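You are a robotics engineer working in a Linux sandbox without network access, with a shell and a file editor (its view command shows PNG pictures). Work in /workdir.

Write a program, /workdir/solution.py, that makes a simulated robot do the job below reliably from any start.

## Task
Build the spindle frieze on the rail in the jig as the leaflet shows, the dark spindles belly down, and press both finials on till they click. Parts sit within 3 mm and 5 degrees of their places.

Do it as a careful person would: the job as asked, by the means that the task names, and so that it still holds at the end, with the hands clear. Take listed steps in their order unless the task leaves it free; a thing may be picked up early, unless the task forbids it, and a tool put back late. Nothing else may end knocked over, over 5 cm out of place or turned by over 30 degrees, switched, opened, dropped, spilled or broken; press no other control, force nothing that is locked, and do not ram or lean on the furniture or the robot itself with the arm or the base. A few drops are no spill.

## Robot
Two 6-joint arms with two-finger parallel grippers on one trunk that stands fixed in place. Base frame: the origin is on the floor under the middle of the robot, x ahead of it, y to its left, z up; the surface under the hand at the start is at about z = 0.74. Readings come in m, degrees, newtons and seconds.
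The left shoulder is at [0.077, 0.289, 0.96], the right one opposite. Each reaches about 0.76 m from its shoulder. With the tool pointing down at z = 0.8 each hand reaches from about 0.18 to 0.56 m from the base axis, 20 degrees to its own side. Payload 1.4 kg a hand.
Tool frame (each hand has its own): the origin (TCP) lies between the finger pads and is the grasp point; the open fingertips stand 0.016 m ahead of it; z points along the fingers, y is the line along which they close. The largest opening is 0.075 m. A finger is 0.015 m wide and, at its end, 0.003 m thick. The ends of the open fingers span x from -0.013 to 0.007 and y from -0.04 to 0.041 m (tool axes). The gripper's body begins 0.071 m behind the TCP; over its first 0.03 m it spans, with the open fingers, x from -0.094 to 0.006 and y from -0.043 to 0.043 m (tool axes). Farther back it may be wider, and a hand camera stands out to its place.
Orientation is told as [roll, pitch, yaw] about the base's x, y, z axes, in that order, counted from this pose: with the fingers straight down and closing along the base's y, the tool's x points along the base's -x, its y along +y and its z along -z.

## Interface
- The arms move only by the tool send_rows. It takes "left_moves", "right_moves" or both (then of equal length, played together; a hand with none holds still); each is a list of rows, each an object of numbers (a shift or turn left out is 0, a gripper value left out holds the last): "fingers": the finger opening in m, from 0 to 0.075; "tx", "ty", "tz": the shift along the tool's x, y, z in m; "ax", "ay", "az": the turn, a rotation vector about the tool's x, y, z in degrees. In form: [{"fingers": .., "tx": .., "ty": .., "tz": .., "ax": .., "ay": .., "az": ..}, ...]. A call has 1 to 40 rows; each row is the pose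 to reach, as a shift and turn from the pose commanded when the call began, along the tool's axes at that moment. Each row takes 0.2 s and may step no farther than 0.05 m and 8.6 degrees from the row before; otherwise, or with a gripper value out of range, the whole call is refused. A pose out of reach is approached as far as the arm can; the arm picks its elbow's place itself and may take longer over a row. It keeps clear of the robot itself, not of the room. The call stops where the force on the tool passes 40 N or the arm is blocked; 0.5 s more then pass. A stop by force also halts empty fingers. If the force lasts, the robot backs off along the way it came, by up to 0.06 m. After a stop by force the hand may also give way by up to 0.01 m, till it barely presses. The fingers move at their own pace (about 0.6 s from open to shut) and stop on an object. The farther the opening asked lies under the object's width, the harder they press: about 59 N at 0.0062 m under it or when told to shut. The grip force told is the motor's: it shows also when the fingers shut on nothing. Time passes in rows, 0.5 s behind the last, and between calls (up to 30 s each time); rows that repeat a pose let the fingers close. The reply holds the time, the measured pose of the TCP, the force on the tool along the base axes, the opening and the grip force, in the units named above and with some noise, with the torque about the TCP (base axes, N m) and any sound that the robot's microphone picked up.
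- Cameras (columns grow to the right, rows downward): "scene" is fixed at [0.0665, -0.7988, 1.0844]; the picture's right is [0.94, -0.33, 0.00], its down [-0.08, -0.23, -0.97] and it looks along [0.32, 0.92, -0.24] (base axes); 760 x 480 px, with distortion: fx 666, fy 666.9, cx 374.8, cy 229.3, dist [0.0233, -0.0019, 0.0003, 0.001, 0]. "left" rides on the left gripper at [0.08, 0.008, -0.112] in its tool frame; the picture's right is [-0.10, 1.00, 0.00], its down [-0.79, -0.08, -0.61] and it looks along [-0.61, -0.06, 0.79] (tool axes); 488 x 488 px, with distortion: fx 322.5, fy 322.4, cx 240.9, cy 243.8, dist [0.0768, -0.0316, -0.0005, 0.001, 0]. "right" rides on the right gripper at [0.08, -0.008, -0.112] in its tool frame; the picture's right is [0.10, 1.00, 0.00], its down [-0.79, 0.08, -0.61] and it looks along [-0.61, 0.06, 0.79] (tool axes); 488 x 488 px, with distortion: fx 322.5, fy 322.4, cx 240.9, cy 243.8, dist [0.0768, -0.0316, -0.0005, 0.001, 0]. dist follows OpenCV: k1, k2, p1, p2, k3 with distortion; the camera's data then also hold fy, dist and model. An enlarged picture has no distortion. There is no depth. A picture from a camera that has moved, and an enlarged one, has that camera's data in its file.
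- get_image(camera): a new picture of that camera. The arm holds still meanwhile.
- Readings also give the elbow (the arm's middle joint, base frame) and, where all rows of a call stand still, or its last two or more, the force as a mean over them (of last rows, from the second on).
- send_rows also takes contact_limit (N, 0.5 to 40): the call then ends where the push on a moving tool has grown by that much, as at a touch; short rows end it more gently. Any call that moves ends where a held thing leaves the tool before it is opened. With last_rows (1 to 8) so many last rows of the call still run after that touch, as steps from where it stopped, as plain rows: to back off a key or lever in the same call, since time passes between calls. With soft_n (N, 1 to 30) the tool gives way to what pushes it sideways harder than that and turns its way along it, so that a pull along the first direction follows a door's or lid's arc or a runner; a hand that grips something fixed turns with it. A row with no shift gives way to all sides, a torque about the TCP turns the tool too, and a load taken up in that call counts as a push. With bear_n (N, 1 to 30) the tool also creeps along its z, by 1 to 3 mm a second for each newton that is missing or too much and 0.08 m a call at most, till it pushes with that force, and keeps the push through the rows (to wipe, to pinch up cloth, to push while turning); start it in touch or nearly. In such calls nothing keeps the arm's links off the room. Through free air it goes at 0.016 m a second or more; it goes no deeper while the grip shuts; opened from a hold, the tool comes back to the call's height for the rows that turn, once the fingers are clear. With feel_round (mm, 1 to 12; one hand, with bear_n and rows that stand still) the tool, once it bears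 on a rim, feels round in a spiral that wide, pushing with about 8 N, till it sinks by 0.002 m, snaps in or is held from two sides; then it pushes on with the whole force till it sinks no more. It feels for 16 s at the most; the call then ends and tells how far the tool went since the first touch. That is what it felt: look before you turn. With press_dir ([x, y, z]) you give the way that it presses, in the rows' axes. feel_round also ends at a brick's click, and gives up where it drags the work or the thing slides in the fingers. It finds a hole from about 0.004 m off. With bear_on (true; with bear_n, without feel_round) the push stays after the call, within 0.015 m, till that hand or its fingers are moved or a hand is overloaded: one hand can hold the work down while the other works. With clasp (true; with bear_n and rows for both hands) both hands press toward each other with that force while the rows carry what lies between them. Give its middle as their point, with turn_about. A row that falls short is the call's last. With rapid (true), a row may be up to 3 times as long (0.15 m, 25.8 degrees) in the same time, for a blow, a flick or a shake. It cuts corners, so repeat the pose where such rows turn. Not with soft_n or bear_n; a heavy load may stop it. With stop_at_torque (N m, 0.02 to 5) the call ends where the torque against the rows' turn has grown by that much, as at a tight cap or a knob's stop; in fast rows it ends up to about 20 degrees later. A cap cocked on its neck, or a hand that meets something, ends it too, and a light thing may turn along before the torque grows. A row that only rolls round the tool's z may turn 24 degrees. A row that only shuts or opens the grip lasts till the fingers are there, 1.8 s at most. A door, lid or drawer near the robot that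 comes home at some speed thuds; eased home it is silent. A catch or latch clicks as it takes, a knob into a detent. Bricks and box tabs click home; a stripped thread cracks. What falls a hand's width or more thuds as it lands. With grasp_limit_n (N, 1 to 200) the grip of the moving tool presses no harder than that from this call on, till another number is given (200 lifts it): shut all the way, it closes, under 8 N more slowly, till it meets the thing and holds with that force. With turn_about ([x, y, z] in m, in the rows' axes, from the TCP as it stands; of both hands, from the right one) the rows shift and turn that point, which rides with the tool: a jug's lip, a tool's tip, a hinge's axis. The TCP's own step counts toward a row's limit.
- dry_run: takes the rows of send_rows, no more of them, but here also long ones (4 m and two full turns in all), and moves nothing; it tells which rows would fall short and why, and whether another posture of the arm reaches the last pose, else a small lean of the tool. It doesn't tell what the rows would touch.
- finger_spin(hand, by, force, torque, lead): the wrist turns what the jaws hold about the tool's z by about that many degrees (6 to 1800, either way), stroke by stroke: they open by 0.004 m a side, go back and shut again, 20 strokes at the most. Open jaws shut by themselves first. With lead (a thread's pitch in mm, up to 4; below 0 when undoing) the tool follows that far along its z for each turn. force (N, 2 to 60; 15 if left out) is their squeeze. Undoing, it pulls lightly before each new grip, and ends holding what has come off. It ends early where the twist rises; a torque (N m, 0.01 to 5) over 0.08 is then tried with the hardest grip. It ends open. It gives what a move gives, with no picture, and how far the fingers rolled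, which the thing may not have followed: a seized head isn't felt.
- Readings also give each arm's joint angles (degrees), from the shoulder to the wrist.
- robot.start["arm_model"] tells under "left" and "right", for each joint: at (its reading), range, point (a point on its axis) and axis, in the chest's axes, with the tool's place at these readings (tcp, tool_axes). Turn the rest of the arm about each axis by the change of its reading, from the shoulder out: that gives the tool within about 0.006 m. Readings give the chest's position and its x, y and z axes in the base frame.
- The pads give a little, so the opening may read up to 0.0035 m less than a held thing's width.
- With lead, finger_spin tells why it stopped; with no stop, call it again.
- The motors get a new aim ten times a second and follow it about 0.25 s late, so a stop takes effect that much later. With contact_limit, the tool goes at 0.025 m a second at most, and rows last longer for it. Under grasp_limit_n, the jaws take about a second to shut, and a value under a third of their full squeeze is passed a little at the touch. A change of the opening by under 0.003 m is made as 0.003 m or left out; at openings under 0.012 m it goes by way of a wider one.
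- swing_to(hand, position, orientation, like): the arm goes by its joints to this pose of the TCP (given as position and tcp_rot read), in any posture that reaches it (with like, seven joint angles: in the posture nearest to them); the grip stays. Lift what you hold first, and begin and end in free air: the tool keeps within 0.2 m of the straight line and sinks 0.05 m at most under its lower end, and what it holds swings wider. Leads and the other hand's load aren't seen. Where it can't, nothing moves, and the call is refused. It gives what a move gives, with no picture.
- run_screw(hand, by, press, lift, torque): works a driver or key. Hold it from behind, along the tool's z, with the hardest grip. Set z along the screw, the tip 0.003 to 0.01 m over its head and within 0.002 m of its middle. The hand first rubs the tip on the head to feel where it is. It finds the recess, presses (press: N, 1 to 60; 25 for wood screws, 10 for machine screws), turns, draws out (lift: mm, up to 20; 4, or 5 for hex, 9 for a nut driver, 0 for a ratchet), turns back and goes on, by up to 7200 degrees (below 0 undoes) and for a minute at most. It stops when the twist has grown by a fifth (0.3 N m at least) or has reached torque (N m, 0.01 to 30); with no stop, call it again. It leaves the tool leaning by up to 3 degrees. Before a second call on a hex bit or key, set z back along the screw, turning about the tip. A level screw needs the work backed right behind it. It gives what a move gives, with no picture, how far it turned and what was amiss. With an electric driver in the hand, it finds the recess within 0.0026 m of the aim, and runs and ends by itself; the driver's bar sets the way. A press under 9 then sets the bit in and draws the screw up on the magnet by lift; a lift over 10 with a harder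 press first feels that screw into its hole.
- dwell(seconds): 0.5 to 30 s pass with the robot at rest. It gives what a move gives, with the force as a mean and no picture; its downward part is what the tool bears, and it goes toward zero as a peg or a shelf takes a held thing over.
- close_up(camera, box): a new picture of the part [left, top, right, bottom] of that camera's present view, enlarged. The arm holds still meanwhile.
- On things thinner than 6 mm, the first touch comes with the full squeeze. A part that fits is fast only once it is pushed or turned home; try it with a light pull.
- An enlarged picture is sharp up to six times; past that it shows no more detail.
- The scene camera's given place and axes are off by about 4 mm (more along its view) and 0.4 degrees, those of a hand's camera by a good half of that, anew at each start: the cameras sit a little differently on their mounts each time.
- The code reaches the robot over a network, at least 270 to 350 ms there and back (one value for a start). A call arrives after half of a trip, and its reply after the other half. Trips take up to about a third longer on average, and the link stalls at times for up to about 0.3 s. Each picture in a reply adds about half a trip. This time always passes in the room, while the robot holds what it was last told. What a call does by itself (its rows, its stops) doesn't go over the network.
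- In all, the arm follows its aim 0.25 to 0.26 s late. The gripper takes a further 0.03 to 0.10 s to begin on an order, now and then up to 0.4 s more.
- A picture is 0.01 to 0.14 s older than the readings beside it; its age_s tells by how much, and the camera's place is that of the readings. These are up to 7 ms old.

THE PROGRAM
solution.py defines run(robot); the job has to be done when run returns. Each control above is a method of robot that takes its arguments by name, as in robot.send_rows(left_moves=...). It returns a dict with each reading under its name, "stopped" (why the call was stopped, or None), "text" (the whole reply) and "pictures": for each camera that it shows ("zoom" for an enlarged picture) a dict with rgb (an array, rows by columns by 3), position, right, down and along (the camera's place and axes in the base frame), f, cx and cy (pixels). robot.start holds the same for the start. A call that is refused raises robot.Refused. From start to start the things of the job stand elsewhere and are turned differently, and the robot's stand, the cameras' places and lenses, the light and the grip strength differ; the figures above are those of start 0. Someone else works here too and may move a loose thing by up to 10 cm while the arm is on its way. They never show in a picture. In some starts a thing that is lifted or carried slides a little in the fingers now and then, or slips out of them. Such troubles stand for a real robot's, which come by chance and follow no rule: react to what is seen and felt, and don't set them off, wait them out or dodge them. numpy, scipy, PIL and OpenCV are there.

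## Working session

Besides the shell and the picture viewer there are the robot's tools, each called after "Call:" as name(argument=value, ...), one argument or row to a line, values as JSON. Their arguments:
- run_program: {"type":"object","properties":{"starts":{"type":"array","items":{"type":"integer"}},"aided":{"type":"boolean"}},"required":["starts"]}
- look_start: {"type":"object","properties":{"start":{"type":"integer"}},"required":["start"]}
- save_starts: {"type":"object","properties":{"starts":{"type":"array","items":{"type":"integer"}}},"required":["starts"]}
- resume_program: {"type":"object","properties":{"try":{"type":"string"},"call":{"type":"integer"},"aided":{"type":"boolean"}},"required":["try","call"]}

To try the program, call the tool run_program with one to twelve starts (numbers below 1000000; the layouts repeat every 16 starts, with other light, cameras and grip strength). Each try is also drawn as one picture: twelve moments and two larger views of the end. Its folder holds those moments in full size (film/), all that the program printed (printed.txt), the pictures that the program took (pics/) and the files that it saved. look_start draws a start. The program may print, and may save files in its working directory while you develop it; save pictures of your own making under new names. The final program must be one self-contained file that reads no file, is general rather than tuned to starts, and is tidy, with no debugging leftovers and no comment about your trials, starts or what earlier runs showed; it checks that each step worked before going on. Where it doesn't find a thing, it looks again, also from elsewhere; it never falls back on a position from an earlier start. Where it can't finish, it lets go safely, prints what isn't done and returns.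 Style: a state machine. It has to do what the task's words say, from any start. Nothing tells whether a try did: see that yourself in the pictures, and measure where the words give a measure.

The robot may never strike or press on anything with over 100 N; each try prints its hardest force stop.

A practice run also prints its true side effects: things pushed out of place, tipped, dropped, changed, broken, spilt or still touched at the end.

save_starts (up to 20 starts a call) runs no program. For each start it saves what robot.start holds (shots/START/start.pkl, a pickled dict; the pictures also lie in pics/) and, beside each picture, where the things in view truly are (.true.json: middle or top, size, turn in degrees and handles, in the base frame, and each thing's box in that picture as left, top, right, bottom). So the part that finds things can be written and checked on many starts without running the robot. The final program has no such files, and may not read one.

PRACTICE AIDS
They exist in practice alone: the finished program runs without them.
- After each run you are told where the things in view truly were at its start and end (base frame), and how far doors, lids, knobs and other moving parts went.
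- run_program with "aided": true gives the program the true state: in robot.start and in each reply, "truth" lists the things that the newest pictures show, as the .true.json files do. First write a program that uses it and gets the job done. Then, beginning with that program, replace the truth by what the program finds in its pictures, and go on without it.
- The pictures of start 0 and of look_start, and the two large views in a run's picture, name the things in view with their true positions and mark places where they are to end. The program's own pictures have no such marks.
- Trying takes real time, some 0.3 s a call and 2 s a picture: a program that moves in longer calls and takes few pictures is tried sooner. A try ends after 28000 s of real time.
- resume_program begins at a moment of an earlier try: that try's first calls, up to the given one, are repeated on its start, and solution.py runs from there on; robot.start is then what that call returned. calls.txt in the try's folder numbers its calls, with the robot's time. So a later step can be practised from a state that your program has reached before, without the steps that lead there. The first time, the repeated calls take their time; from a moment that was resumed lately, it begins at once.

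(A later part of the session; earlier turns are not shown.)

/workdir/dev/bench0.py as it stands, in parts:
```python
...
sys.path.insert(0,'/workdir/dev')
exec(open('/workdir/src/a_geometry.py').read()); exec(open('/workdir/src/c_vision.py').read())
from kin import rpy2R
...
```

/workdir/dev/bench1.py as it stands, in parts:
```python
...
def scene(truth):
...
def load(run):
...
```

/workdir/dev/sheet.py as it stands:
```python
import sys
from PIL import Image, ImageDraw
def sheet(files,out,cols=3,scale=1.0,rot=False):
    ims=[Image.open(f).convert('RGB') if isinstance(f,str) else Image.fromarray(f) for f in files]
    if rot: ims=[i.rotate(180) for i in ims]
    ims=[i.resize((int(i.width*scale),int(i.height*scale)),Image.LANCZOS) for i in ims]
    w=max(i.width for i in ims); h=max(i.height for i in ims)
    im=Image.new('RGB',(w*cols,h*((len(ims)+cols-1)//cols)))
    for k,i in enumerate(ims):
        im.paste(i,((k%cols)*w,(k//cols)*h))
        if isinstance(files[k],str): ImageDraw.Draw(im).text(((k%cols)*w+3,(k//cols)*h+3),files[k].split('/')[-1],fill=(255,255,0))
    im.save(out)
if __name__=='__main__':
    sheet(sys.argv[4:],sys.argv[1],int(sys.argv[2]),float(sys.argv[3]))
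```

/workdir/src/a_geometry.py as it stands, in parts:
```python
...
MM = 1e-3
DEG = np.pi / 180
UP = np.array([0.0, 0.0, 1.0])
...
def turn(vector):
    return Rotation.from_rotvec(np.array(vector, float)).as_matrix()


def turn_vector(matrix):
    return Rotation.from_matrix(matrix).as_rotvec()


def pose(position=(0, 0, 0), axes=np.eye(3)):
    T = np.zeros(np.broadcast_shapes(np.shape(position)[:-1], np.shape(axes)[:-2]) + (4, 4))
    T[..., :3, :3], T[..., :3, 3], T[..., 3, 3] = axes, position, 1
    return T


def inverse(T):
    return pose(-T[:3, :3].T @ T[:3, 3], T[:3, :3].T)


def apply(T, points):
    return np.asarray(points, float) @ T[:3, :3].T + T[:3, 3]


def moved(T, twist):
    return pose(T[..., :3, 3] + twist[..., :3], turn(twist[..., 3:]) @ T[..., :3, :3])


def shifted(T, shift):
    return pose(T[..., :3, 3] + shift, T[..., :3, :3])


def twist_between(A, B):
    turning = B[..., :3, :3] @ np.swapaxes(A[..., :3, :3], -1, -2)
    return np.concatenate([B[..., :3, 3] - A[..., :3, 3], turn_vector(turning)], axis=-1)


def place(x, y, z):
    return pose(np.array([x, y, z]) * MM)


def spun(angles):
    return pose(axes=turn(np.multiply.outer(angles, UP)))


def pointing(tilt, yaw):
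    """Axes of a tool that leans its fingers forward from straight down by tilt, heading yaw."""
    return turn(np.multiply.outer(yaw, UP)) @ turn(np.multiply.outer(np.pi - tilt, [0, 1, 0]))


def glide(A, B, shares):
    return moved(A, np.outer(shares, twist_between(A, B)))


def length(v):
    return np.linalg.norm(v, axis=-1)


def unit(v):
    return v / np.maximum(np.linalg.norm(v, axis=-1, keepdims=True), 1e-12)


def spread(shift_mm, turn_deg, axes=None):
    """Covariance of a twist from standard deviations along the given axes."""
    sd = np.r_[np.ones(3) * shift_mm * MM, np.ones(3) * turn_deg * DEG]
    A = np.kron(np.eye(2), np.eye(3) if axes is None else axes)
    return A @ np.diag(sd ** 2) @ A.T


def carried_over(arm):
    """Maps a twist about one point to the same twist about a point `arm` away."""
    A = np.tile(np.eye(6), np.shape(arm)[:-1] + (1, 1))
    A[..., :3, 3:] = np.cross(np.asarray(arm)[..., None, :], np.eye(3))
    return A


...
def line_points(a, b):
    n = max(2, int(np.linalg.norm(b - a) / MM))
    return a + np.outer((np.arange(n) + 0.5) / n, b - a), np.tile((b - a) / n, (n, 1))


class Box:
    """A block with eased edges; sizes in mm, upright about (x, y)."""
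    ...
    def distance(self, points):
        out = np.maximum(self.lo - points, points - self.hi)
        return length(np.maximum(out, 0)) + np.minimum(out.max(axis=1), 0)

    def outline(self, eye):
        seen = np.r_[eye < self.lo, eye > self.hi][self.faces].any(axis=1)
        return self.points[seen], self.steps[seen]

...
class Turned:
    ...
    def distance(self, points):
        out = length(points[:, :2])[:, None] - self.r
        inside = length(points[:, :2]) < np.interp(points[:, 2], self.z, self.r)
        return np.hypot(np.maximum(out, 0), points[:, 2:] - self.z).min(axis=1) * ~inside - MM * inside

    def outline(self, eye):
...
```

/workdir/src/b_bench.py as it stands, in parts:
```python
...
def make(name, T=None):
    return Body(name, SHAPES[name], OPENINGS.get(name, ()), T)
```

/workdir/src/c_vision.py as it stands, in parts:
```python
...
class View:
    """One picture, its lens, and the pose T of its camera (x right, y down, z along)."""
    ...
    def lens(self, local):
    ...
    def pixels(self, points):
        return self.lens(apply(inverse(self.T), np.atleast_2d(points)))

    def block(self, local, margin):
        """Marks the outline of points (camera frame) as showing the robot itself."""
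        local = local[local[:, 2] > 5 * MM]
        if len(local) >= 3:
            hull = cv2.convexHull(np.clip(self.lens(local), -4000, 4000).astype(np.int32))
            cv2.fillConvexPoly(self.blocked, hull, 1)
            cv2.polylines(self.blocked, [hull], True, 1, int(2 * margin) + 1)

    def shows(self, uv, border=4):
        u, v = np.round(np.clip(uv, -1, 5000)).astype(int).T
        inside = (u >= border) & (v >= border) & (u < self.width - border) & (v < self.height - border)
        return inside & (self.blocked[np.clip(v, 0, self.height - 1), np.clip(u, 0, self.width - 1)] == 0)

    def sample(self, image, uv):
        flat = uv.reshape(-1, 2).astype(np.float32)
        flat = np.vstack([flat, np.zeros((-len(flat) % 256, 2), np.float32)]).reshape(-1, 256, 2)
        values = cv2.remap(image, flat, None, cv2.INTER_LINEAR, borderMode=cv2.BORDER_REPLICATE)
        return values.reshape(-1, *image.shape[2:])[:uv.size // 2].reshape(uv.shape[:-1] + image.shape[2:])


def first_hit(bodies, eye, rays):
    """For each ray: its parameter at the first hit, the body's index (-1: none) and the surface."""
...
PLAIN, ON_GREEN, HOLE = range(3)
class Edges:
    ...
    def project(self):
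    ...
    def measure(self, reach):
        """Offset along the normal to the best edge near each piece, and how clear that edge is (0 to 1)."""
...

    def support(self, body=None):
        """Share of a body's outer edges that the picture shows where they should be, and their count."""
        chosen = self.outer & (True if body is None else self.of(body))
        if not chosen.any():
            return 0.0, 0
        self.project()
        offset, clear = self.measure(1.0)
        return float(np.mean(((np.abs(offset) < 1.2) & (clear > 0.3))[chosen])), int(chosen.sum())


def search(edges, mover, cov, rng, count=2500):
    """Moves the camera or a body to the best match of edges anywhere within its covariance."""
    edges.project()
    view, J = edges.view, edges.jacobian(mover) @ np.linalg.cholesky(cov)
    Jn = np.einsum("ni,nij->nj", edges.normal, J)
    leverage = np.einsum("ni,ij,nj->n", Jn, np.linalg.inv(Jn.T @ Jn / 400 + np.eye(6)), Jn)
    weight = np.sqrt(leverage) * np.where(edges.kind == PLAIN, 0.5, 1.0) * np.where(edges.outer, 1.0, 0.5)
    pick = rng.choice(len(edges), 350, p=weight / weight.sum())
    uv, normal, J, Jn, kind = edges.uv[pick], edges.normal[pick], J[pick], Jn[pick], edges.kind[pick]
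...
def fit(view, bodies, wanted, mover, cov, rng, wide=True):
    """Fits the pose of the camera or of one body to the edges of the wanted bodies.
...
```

```bash
cd /workdir; python3 - <<'EOF'
s=open('src/a_geometry.py').read()
a=s.index("        out = length(points[:, :2])[:, None] - self.r"); b=s.index("    def outline(self, eye):\n        reach")
s=s[:a]+'''        out = np.c_[length(points[:, :2]) - self.r.max(), self.z[0] - points[:, 2], points[:, 2] - self.z[-1]]
        return length(np.maximum(out, 0)) + np.minimum(out.max(axis=1), 0)

'''+s[b:]
open('src/a_geometry.py','w').write(s)
EOF
cat > src/d_arm.py <<'EOF'


# ---------------------------------------------------------------- arms (sizes in mm, tool frame)

JOINTS = [0, 1, 3, 4, 5, 6]
WIDE_OPEN = 0.075
PAD = 5                     # how far ahead of the TCP the pads take hold
# Sections of a finger: z, its two ends in x, its thickness.
FINGER = np.array([(16, -5, 7.5, 2.5), (0, -19, 7.5, 5), (-12, -27, 7.5, 7), (-27, -52, 7.5, 14),
                   (-42, -97, 7.5, 22), (-60, -97, 7.5, 24)])
# The outline that a finger shows to its camera: x, y outward from the pad, z.
FINGER_OUTLINE = np.array([(7.5, 13.4, -28), (7.5, 7, -12.6), (7.5, 2.2, 13.9), (7.5, 0, 14), (-3.9, 0, 15.8),
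                           (-18.3, 0, -0.8), (-30.3, 0, -20)])
WRIST = [Box(106, 124, -84, -58, x=-44), Box(60, 60, -200, -84, x=-44), Box(70, 64, -200, -132, x=-102),
         Box(90, 16, -125, -92, x=28), Box(44, 50, -146, -100, x=92)]


def finger_points(opening, sections=FINGER):
    """Points on the faces of both fingers, one set for each."""
    levels = np.concatenate([np.linspace(a, b, 3)[1:] for a, b in zip(sections[:-1], sections[1:])] + [sections[:1]])
    one = np.array([(x, opening / 2 / MM + y, z) for z, back, front, thick in levels
                    for x in np.linspace(back, front, int((front - back) / 14) + 2) for y in (0, thick)]) * MM
    return one, one * [1, -1, 1]


class Chain:
    """An arm's joints: the tool's pose for given angles, and the angles for a given pose."""

    def __init__(self, model, chest):
        self.rest = np.radians(model["at"])[JOINTS]
        self.limits = np.radians(model["range"])[JOINTS]
        self.limits[2, 0] = 20 * DEG            # the elbow is straight a little below this
        self.points = apply(chest, np.array(model["point"])[JOINTS])
        self.axes = unit(np.array(model["axis"])[JOINTS]) @ chest[:3, :3].T
        self.tool = chest @ pose(model["tcp"], turn(turn_vector(np.transpose(model["tool_axes"]))))

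    def forward(self, angles):
        T, axes, points = np.tile(np.eye(4), (len(angles), 1, 1)), [], []
        for axis, point, angle in zip(self.axes, self.points, (angles - self.rest).T):
            axes.append(T[:, :3, :3] @ axis)
            points.append(T[:, :3, :3] @ point + T[:, :3, 3])
            R = turn(np.outer(angle, axis))
            T = T @ pose(point - R @ point, R)
        T = T @ self.tool
        return T, np.concatenate([np.cross(axes, T[:, :3, 3] - points), axes], axis=2).transpose(1, 2, 0)

    def bearing(self, points):
        return np.arctan2(points[..., 1] - self.points[0, 1], points[..., 0] - self.points[0, 0])

    def solve(self, targets, angles=None, rounds=10):
        """Angles for each pose, and the least room that they leave to the joints' ends (-1: no solution)."""
        if angles is None:
            angles = np.tile(np.radians([0, 25, 90, 45, 90, 0]), (len(targets), 1))
            angles[:, 0] = self.bearing(targets[:, :3, 3]) * self.axes[0, 2]
        weights = np.array([1, 1, 1, 0.15, 0.15, 0.15])
        for _ in range(rounds):
            T, J = self.forward(angles)
            miss, J = twist_between(T, targets) * weights, J * weights[:, None]
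            step = np.linalg.solve(J.transpose(0, 2, 1) @ J + 2e-5 * np.eye(6), (miss[:, None] @ J)[:, 0, :, None])[..., 0]
            angles = np.clip(angles + step / np.maximum(1, np.abs(step).max(axis=1) / 0.6)[:, None], *self.limits.T)
        room = np.minimum(angles - self.limits[:, 0], self.limits[:, 1] - angles) * [1, 1, 0.25, 1, 1, 0.5]
        return angles, np.where(length(miss) < 0.5 * MM, room.min(axis=1), -1.0)


class Arm:
    """One arm with its gripper and camera.

    A Kalman filter learns from the pictures how far the true tool lies from its reading.
    Its state holds the joints' offsets, the base's and the tool's own misplacement, the
    sag under gravity, the joints' play, and a remainder that fades as the arm moves on.
    """

    PLAY, REMAINDER = slice(24, 30), slice(30, 36)
    PRIOR = np.r_[np.radians([0.4, 0.5, 0.5, 1.3, 1.0, 2.8]), np.array([6, 6, 3]) * MM, np.radians([0.2, 0.3, 1.0]),
                  np.ones(3) * 1.2 * MM, np.ones(3) * 0.3 * DEG, np.radians([0.1, 0.6, 1.0, 2.0, 1.5, 0.1]),
                  np.radians([0.14, 0.06, 0.06, 0.06, 0.08, 0.08]), np.ones(3) * 0.6 * MM, np.ones(3) * 0.12 * DEG]

    def __init__(self, robot, side):
        start = robot.start
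        self.robot, self.side, self.sign = robot, side, 1 if side == "left" else -1
        self.chain = Chain(start["arm_model"][side], pose(start["chest position"], np.transpose(start["chest axes"])))
        self.errors, self.doubt = np.zeros(36), np.diag(self.PRIOR ** 2)
        self.errors[[10, 19, 21, 22]] = np.radians([-1.0, 1.3, 3.0, 1.5])
        self.angles = self.chain.rest
        self.note(start)
        self.mount_as_read = inverse(self.read) @ View(start["pictures"][side]).read
        self.mount, self.calibrated = self.mount_as_read.copy(), False
        self.load = self.hold = None            # the part in the fingers and its pose in the tool frame

    def note(self, reply):
        self.reply = reply
        axes = Rotation.from_euler("xyz", reply[self.side + "_tcp_rot"], degrees=True).as_matrix()
        self.read = pose(reply[self.side + "_position"], axes @ np.diag([-1.0, 1.0, -1.0]))
        self.opening = reply[self.side + "_grip_width"]
        self.force = np.array(reply[self.side + "_force"])
        angles = np.radians(reply[self.side + "_joint angles"])[JOINTS]
        travel, self.angles = np.abs(angles - self.angles), angles
        kept = np.ones(36)
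        kept[self.PLAY] = np.exp(-(travel / (2 * DEG)) ** 2)
        kept[self.REMAINDER] = 0.98 * np.exp(-travel.sum() / (80 * DEG))
        fresh = 1 - kept ** 2
        fresh[self.PLAY] = 1
        self.errors = self.errors * kept
        self.doubt = self.doubt * np.outer(kept, kept) + np.diag(fresh * self.PRIOR ** 2)

    def effects(self, angles):
        """The tool's twist for a unit of each error, at each set of angles."""
        T, J = self.chain.forward(angles)
        own = np.zeros_like(J)
        own[:, :3, :3] = own[:, 3:, 3:] = T[:, :3, :3]
        lever = -(carried_over(-0.1 * T[:, :3, 2]) @ J)[:, 2:3]
        return np.concatenate([J, carried_over(T[:, :3, 3] - self.chain.points[0]), own, J * lever, J,
                               np.broadcast_to(np.eye(6), J.shape)], axis=2)

    def tool(self):
        return moved(self.read, self.effects(self.angles[None])[0] @ self.errors)

    def reach(self, targets):
        """The readings at which the true tool has these poses, and the joints' room there."""
        angles, _ = self.chain.solve(targets)
        for _ in range(2):
            readings = moved(targets, -self.effects(angles) @ self.errors)
            angles, room = self.chain.solve(readings, angles, 3)
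        return readings, room

    def camera_effects(self):
        return carried_over(self.read[:3, :3] @ self.mount[:3, 3]) @ self.effects(self.angles[None])[0]

    def camera_doubt(self):
        H = self.camera_effects()
        return H @ self.doubt @ H.T

    def learn(self, view, information, cov):
        """Takes in a camera pose that was fitted, from the predicted pose with the covariance cov."""
        H, offset = self.camera_effects(), twist_between(self.tool() @ self.mount, view.T)
        gain = self.doubt @ H.T @ np.linalg.inv(np.eye(6) + information @ H @ self.doubt @ H.T)
        self.errors = self.errors + gain @ (information + np.linalg.inv(cov)) @ offset
        doubt = self.doubt - gain @ information @ H @ self.doubt
        self.doubt = (doubt + doubt.T) / 2

    def picture(self):
        view = View(self.robot.get_image(camera=self.side)["pictures"][self.side])
        self.read = view.read @ inverse(self.mount_as_read)
        if not self.calibrated:
            self.calibrate(view)
        view.T = self.tool() @ self.mount
        back, margin = inverse(self.mount), 3 if self.calibrated else 14
        for k in range(len(FINGER) - 1):
            for points in finger_points(self.opening, FINGER[k:k + 2]):
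                view.block(apply(back, points), margin)
        view.block(apply(back, WRIST[0].skin), margin + 6)
        return view

    def calibrate(self, view):
        """Finds where the camera sits on its mount from the outlines of the fingers."""
        corners = (FINGER_OUTLINE + [0, self.opening / 2 / MM, 0]) * MM
        sides = [line_points(a, b) for flip in (1, -1)
                 for a, b in zip(corners[:-1] * [1, flip, 1], corners[1:] * [1, flip, 1]) if length(a - b) > 0]
        points, steps = (np.concatenate([side[k][::2] for side in sides]) for k in (0, 1))
        back = inverse(self.mount_as_read)
        normal = unit(view.lens(apply(back, points + steps)) - view.lens(apply(back, points)))[:, ::-1] * [1, -1]
        best, grid = np.zeros(3), np.mgrid[-6:7, -6:7, -6:7].reshape(3, -1).T * MM
        for step, blur in ((1.0, 1.8), (0.3, 0.9), (0.08, 0.8)):
            smooth, tries = cv2.GaussianBlur(view.rgb, (0, 0), blur), best + grid * step
            uv = view.lens(apply(back, (points + tries[:, None]).reshape(-1, 3))).reshape(len(tries), -1, 2)
            contrast = length(view.sample(smooth, uv + normal * blur) - view.sample(smooth, uv - normal * blur))
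            score = np.tanh(contrast / 20).mean(axis=1)
            best = tries[score.argmax()]
        if score.max() > 0.7:
            self.mount, self.calibrated = shifted(self.mount_as_read, -best), True

    def skin(self, opening=None):
        """Points on the hand and on what it holds, with the room that each needs round it."""
        fingers = np.concatenate(finger_points(self.opening if opening is None else opening))
        points = np.concatenate([fingers] + [solid.skin for solid in WRIST])
        room = np.interp(-points[:, 2], [-10 * MM, 50 * MM], [2 * MM, 8 * MM])
        if self.load is not None and opening is None:
            points = np.concatenate([points, apply(self.hold, self.load.skin)])
            room = np.r_[room, np.zeros(len(self.load.skin))]
        return points, room

    def send(self, targets, step=0.03, fingers=None, rests=1, **limits):
        """Moves the true tool through poses in straight lines; returns why it was stopped, or None."""
        path, last = [], self.read
        for reading in self.reach(np.array(targets))[0]:
            twist = twist_between(last, reading)
            count = int(max(length(twist[:3]) / step, length(twist[3:]) / (5 * DEG))) + 1
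            shares = np.arange(1, count + 1) / count
            path += list(glide(last, reading, shares + 0.4 * shares * (1 - shares) * (2 * shares - 1)))
            path += [reading] * rests
            last = reading
        origin = self.read
        for first in range(0, len(path), 40):
            poses = inverse(origin) @ np.array(path[first:first + 40])
            rows = [dict(zip(("tx", "ty", "tz", "ax", "ay", "az"), map(float, row)))
                    for row in np.c_[poses[:, :3, 3], turn_vector(poses[:, :3, :3]) / DEG]]
            if fingers is not None:
                rows[0]["fingers"] = fingers
            self.note(self.robot.send_rows(**{self.side + "_moves": rows}, **limits))
            origin = origin @ poses[-1]
            if self.reply["stopped"]:
                break
        if self.load is not None:
            self.load.T = self.tool() @ self.hold
        return self.reply["stopped"]

    def set_fingers(self, opening):
        self.note(self.robot.send_rows(**{self.side + "_moves": [{"fingers": float(opening)}] * 3}))
EOF
cat > src/e_plan.py <<'EOF'


# ---------------------------------------------------------------- planning

LIFT = 25 * MM              # a part is drawn this far straight out of its seat
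STAND_OFF = 45 * MM         # the fingers come in, and leave, over this length along their own line
TILTS = np.radians(np.arange(0, 80, 5))


class Kind:
    """How a kind of part is gripped: its width there, heights in mm, and turns that leave it the same."""

    def __init__(self, width, heights, turns, depth, first_turn=0):
        self.width, self.heights, self.depth = width * MM, heights, depth * MM
        self.opening = self.width + 17 * MM
        self.spins = np.arange(turns) * 2 * np.pi / turns
        self.first_turn = first_turn * DEG
        self.round = turns > 4

    def grips(self):
        """Tool poses in the part's frame by (height, tilt) and spin, and a cost for each (height, tilt)."""
        height, tilt = (a.ravel() for a in np.meshgrid(self.heights, TILTS))
        grips = pose(np.outer(height * MM, UP), pointing(tilt, self.first_turn)) @ place(0, 0, -PAD)
        cost = np.abs(tilt / DEG - 15) * 0.5 + np.maximum(tilt / DEG - 30, 0) * (height + 20) / 100
        return spun(self.spins) @ grips[:, None], cost + 0.1 * (self.heights[0] - height)


KINDS = {"ball spindle": Kind(19, [95.5], 24, 11), "vase spindle": Kind(19, [95.5], 24, 11),
         "post": Kind(28, [85, 70, 55], 4, 13), "finial": Kind(26, [17], 24, 12),
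         "top rail": Kind(36, [17], 2, 34, first_turn=90)}


def clearance(poses, skin, obstacles, horizon=25 * MM):
    """The least room to spare round the skin at each pose."""
    points, room = skin
    world = (points @ poses[:, :3, :3].transpose(0, 2, 1) + poses[:, None, :3, 3]).reshape(-1, 3)
    nearest = np.min([body.distance(world, horizon) for body in obstacles], axis=0)
    return (nearest.reshape(len(poses), -1) - room).min(axis=1)


def pose_cost(arm, stages, skin, obstacles):
    """Cost of bringing the hand to each pose of the first stage and on through the others (inf: can't)."""
    first = stages[0]
    heading = np.arctan2(-first[:, 0, 1], first[:, 1, 1]) - arm.chain.bearing(first[:, :3, 3])
    cost = 0.08 * np.abs(np.angle(np.exp(1j * heading))) / DEG
    cost[cost > 10] = np.inf
    room, spare = np.full(len(first), np.inf), np.full(len(first), np.inf)
    for poses in stages:
        live = np.isfinite(cost) & (room > 1.5 * DEG) & (spare > 0)
        if live.any():
            room[live] = np.minimum(room[live], arm.reach(poses[live])[1])
            live &= room > 1.5 * DEG
        if live.any():
            spare[live] = np.minimum(spare[live], clearance(poses[live], skin, obstacles))
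    cost += 2 * np.maximum(6 - room / DEG, 0) + 3 * np.maximum(2 - spare / MM, 0)
    return np.where((room > 1.5 * DEG) & (spare > 0), cost, np.inf)


def grip_stages(tools):
    return [tools, shifted(tools, LIFT * UP), tools @ pose(-STAND_OFF * UP)]


def best_grips(arm, part, T, obstacles):
    """For each (height, tilt): the cheapest tool pose to grip the part where it has the pose T, and its cost."""
    kind = KINDS[part.name]
    grips, _ = kind.grips()
    tools = T @ grips
    cost = pose_cost(arm, grip_stages(tools.reshape(-1, 4, 4)), arm.skin(kind.opening),
                     obstacles + [make(part.name, T)]).reshape(tools.shape[:2])
    return tools[np.arange(len(tools)), cost.argmin(axis=1)], cost.min(axis=1)


def route(arm, goal, obstacles, rng, opening=None):
    """Poses to pass through on a free way to the goal; None if no way is found."""
    start, skin = arm.tool(), arm.skin(opening)
    ends = np.array([start, goal])
    end_spare, end_room = clearance(ends, skin, obstacles), arm.reach(ends)[1]
    ways = [ends]
    for size in np.linspace(0.3, 1.6, 240):
        twists = size * rng.normal([-0.03, 0, 0.05, 0, -0.1, 0], [0.04, 0.04, 0.05, 0, 0.15, 0], (2, 6))
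        vias = moved(ends, twists)[rng.permutation([True, rng.random() < 0.6])]
        ways.append(np.array([start, *vias, goal]))
    steps = [length(twist_between(way[:-1], way[1:]) * [1, 1, 1, 0.15, 0.15, 0.15]) for way in ways]
    for k in np.argsort([legs.sum() + 0.03 * len(legs) for legs in steps]):
        way = ways[k]
        path = np.concatenate([glide(A, B, np.linspace(0, 1, int(size / 0.012) + 2))
                               for A, B, size in zip(way[:-1], way[1:], steps[k])])
        from_ends = length(path[:, None, :3, 3] - ends[:, :3, 3])
        needed = np.minimum(12 * MM, (end_spare - 1.5 * MM + 0.15 * np.maximum(from_ends - 0.03, 0)).min(axis=1))
        if (clearance(path, skin, obstacles) >= needed).all() and arm.reach(path)[1].min() >= min(DEG, *end_room):
            return list(way[1:])
    return None


def viewpoint(arm, point, obstacles, distance=0.26, lean=10, side=0):
    """A tool pose whose camera has the point in the free part of its picture; None if there is none."""
    tilt, swing, far = (a.ravel() for a in np.meshgrid(TILTS[:13], np.radians(np.arange(-75, 76, 15)), [1, 1.2, 1.45]))
    axes = pointing(tilt, arm.chain.bearing(point) + swing)
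    rays = axes @ arm.mount[:3, :3] @ unit(np.array([0, -0.4, 1])) * (far * distance)[:, None]
    tools = pose(point - rays - axes @ arm.mount[:3, 3], axes)
    cost = pose_cost(arm, [tools, tools @ pose(15 * MM * UP)], arm.skin(), obstacles)
    cost += 0.4 * np.abs(tilt / DEG - lean) + 0.15 * np.abs(swing / DEG - side) + 30 * (far - 1)
    cost += 30 * (first_hit(obstacles, point - 0.15 * rays.mean(axis=0), -0.85 * rays)[0] < 1)
    return tools[cost.argmin()] if np.isfinite(cost.min()) else None
EOF
```

```text
(no output)
```

```bash
cd /workdir; python3 - <<'EOF'
s=open('src/e_plan.py').read()
s=s.replace('''    cost += 30 * (first_hit(obstacles, point - 0.15 * rays.mean(axis=0), -0.85 * rays)[0] < 1)
''','''    others = [body for body in obstacles if body.distance(point[None], 0.01)[0] > 5 * MM]
    cost += 30 * (first_hit(others, point, -rays)[0] < 1)
''')
open('src/e_plan.py','w').write(s)
s=open('src/c_vision.py').read()
a=s.index('    def support(self'); b=s.index('def search(')
s=s[:a]+'''    def support(self, holes_only=False):
        """Share of the outer edges that the picture shows where they should be, and their count."""
        chosen = self.kind == HOLE if holes_only else self.outer
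        if not chosen.any():
            return 0.0, 0
        self.project()
        offset, clear = self.measure(1.0)
        return float(np.mean(((np.abs(offset) < 1.2) & (clear > 0.3))[chosen])), int(chosen.sum())


'''+s[b:]
s+='''

CELL = 2.5 * MM
FLOOR_PLAN = np.stack(np.meshgrid(np.arange(0.12, 0.78, CELL), np.arange(-0.55, 0.55, CELL), indexing="ij"), axis=-1)


def laid_flat(view, height, known):
    """The picture as a plan at one height: 1 for wood, -1 for green, 0 where unseen or a known body is."""
    points = np.c_[FLOOR_PLAN.reshape(-1, 2), np.full(FLOOR_PLAN.size // 2, height)]
    uv = view.pixels(points)
    seen = view.shows(uv)
    seen[seen] = first_hit(known, view.T[:3, 3], points[seen] - view.T[:3, 3])[1] < 0
    red, green, _ = view.sample(cv2.GaussianBlur(view.rgb, (0, 0), 1.0), np.clip(uv, -9, 999)).T
    return (seen * np.tanh((red - green) / (red + green + 10) / 0.06)).reshape(FLOOR_PLAN.shape[:2]).astype(np.float32)


def spot(plan, shapes, yaws):
    """Where, and turned how, the shapes match a plan best: (score, pose) for each yaw, the best first."""
    half = int(max(length(apply(shape.T, shape.skin)[:, :2]).max() for shape in shapes) / CELL) + 7
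    cells = np.mgrid[-half:half + 1, -half:half + 1].reshape(2, -1).T * CELL
    upright = first_hit(shapes, 50 * UP, np.c_[cells, np.full(len(cells), -50)])[1] >= 0
    upright = upright.reshape(2 * half + 1, -1).astype(np.float32)
    found = []
    for yaw in yaws:
        inside = cv2.warpAffine(upright, cv2.getRotationMatrix2D((half, half), yaw / DEG, 1), upright.shape)
        around = cv2.dilate(inside, np.ones((11, 11))) - inside
        score = cv2.filter2D(plan, -1, inside / inside.sum() - around / around.sum(), borderType=cv2.BORDER_CONSTANT)
        best = np.unravel_index(score.argmax(), score.shape)
        found.append((float(score[best]), pose((*FLOOR_PLAN[best], TABLE_HEIGHT), turn(yaw * UP))))
    return sorted(found, key=lambda match: -match[0])
'''
open('src/c_vision.py','w').write(s)
EOF
cat > dev/t14.py <<'EOF'
from bench1 import *
from sheet import sheet
np.set_printoptions(precision=3,suppress=True,linewidth=220)
rng=np.random.default_rng(0); ims=[]
for run in('005_start0','005_start7'):
    V,truth,start=load(run); bodies,B=scene(truth); rail=[b for b in bodies if b.name=='top rail'][0]
    for i in(0,27,26):
        v=V[i]; t=time.time(); plan=laid_flat(v,.765,[]); f=spot(plan,[make('jig'),make('racks')],np.radians(np.arange(-12,13,2)))
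        print(run,i,f[0][0],twist_between(B,f[0][1]),time.time()-t)
        ims.append(np.dstack([(plan*127+128).astype(np.uint8)]*3))
        A=carried_over(v.T[:3,3]-v.tool[:3,3]); fit(v,bodies,bodies[1:3],v,A@spread(6,2.5)@A.T,rng)
        t=time.time(); plan=laid_flat(v,.755,[b for b in bodies[1:] if b is not rail]); f=spot(plan,[make('top rail')],np.radians(np.arange(-90,90,3)))
        print('   rail',f[0][0],twist_between(rail.T,f[0][1]),time.time()-t)
        ims.append(np.dstack([(plan*127+128).astype(np.uint8)]*3))
    fin=[b for b in bodies if b.name=='finial']; rest=[b for b in bodies if b.name!='finial']
    print([ (inverse(B)@b.T)[:3,3] for b in fin])
    for i in(28,29,52,48):
        v=V[i]; A=carried_over(v.T[:3,3]-v.tool[:3,3]); fit(v,bodies,bodies[1:3],v,A@spread(6,2.5)@A.T,rng); out=[]; t=time.time()
        for x in range(-130,11,20):
            p=make('finial',B@place(x,-270,20)); E,info=fit(v,rest+[p],[p],p,spread([10,8,.2],.1),rng); out.append((*np.round((inverse(B)@p.T)[:2,3]/MM).astype(int).tolist(),*np.round(E.support(),2).tolist()))
        print(i,out,round(time.time()-t,2))
sheet(ims,'pics/a.png',4,0.8)
EOF
python3 dev/t14.py
```

```text
005_start0 0 0.7623798251152039 [-0.002 -0.02   0.     0.     0.     0.   ] 0.18292880058288574
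   rail 1.0616322755813599 [ 0.002 -0.006  0.     0.     0.     3.142] 0.38731837272644043
005_start0 27 0.7529590725898743 [-0.01 -0.    0.    0.    0.   -0.07] 0.14950203895568848
   rail 1.0123841762542725 [ 0.004 -0.019  0.     0.     0.     3.142] 0.4054718017578125
005_start0 26 0.3719275891780853 [-0.122 -0.03   0.     0.     0.     0.   ] 0.16105318069458008
   rail 1.454272985458374 [0.002 0.004 0.    0.    0.    3.142] 0.38944149017333984
[array([-0.101, -0.276,  0.02 ]), array([-0.03 , -0.264,  0.02 ])]
28 [(-130, -270, 0.0, 0.0), (-110, -270, 0.0, 0.0), (-101, -272, 0.6, 10.0), (-37, -262, 0.42, 38.0), (-36, -259, 0.49, 37.0), (-33, -263, 0.63, 38.0), (-30, -264, 0.89, 36.0), (21, -274, 0.62, 8.0)] 0.81
29 [(-130, -270, 0.0, 0.0), (-110, -270, 0.0, 0.0), (-90, -270, 0.0, 0.0), (-70, -270, 0.0, 0.0), (-36, -263, 0.66, 53.0), (-30, -264, 0.85, 54.0), (-30, -264, 0.85, 54.0), (-7, -281, 0.36, 45.0)] 0.55
52 [(-130, -270, 0.0, 0.0), (-110, -270, 0.0, 0.0), (-66, -270, 0.27, 41.0), (-37, -262, 0.57, 40.0), (-25, -269, 0.5, 40.0), (-25, -269, 0.5, 40.0), (-25, -269, 0.48, 40.0), (23, -277, 0.5, 6.0)] 0.76
48 [(-130, -270, 0.0, 0.0), (-110, -270, 0.0, 0.0), (-90, -270, 0.0, 0.0), (-70, -270, 0.0, 0.0), (-50, -270, 0.0, 0.0), (-30, -270, 0.0, 0.0), (-10, -270, 0.0, 0.0), (10, -270, 0.0, 0.0)] 0.01
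005_start7 0 0.7794510722160339 [-0.007 -0.015  0.     0.     0.    -0.035] 0.19718408584594727
   rail 1.1156951189041138 [ 0.005  0.01   0.    -0.    -0.    -3.124] 0.4099142551422119
005_start7 27 0.6869491934776306 [-0.007  0.01   0.     0.     0.     0.   ] 0.1528797149658203
   rail 1.051040768623352 [ 0.003 -0.     0.    -0.    -0.    -3.124] 0.3921198844909668
005_start7 26 0.38171014189720154 [-0.017 -0.025  0.     0.     0.    -0.035] 0.17647051811218262
   rail 1.1159589290618896 [ 0.003  0.007  0.    -0.    -0.    -3.124] 0.38097643852233887
[array([-0.096, -0.281,  0.02 ]), array([-0.038, -0.264,  0.02 ])]
28 [(-130, -270, 0.0, 0.0), (-96, -281, 0.89, 56.0), (-96, -281, 0.88, 56.0), (-43, -258, 0.66, 41.0), (-38, -265, 0.89, 38.0), (-38, -265, 0.89, 38.0), (-38, -265, 0.89, 38.0), (-42, -264, 0.54, 39.0)] 0.87
29 [(-130, -270, 0.0, 0.0), (-110, -270, 0.0, 0.0), (-90, -270, 0.0, 0.0), (-60, -285, 0.39, 38.0), (-38, -265, 0.87, 47.0), (-38, -264, 0.89, 47.0), (-10, -283, 0.4, 40.0), (-13, -282, 0.32, 41.0)] 0.65
52 [(-130, -270, 0.0, 0.0), (-77, -273, 0.33, 42.0), (-46, -266, 0.31, 39.0), (-41, -264, 0.7, 37.0), (-38, -264, 0.97, 36.0), (-38, -264, 0.97, 36.0), (-38, -264, 0.97, 36.0), (33, -251, 0.29, 17.0)] 0.88
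48 [(-130, -270, 0.0, 0.0), (-110, -270, 0.0, 0.0), (-90, -270, 0.0, 0.0), (-70, -270, 0.0, 0.0), (-50, -270, 0.0, 0.0), (-30, -270, 0.0, 0.0), (-10, -270, 0.0, 0.0), (10, -270, 0.0, 0.0)] 0.01
```

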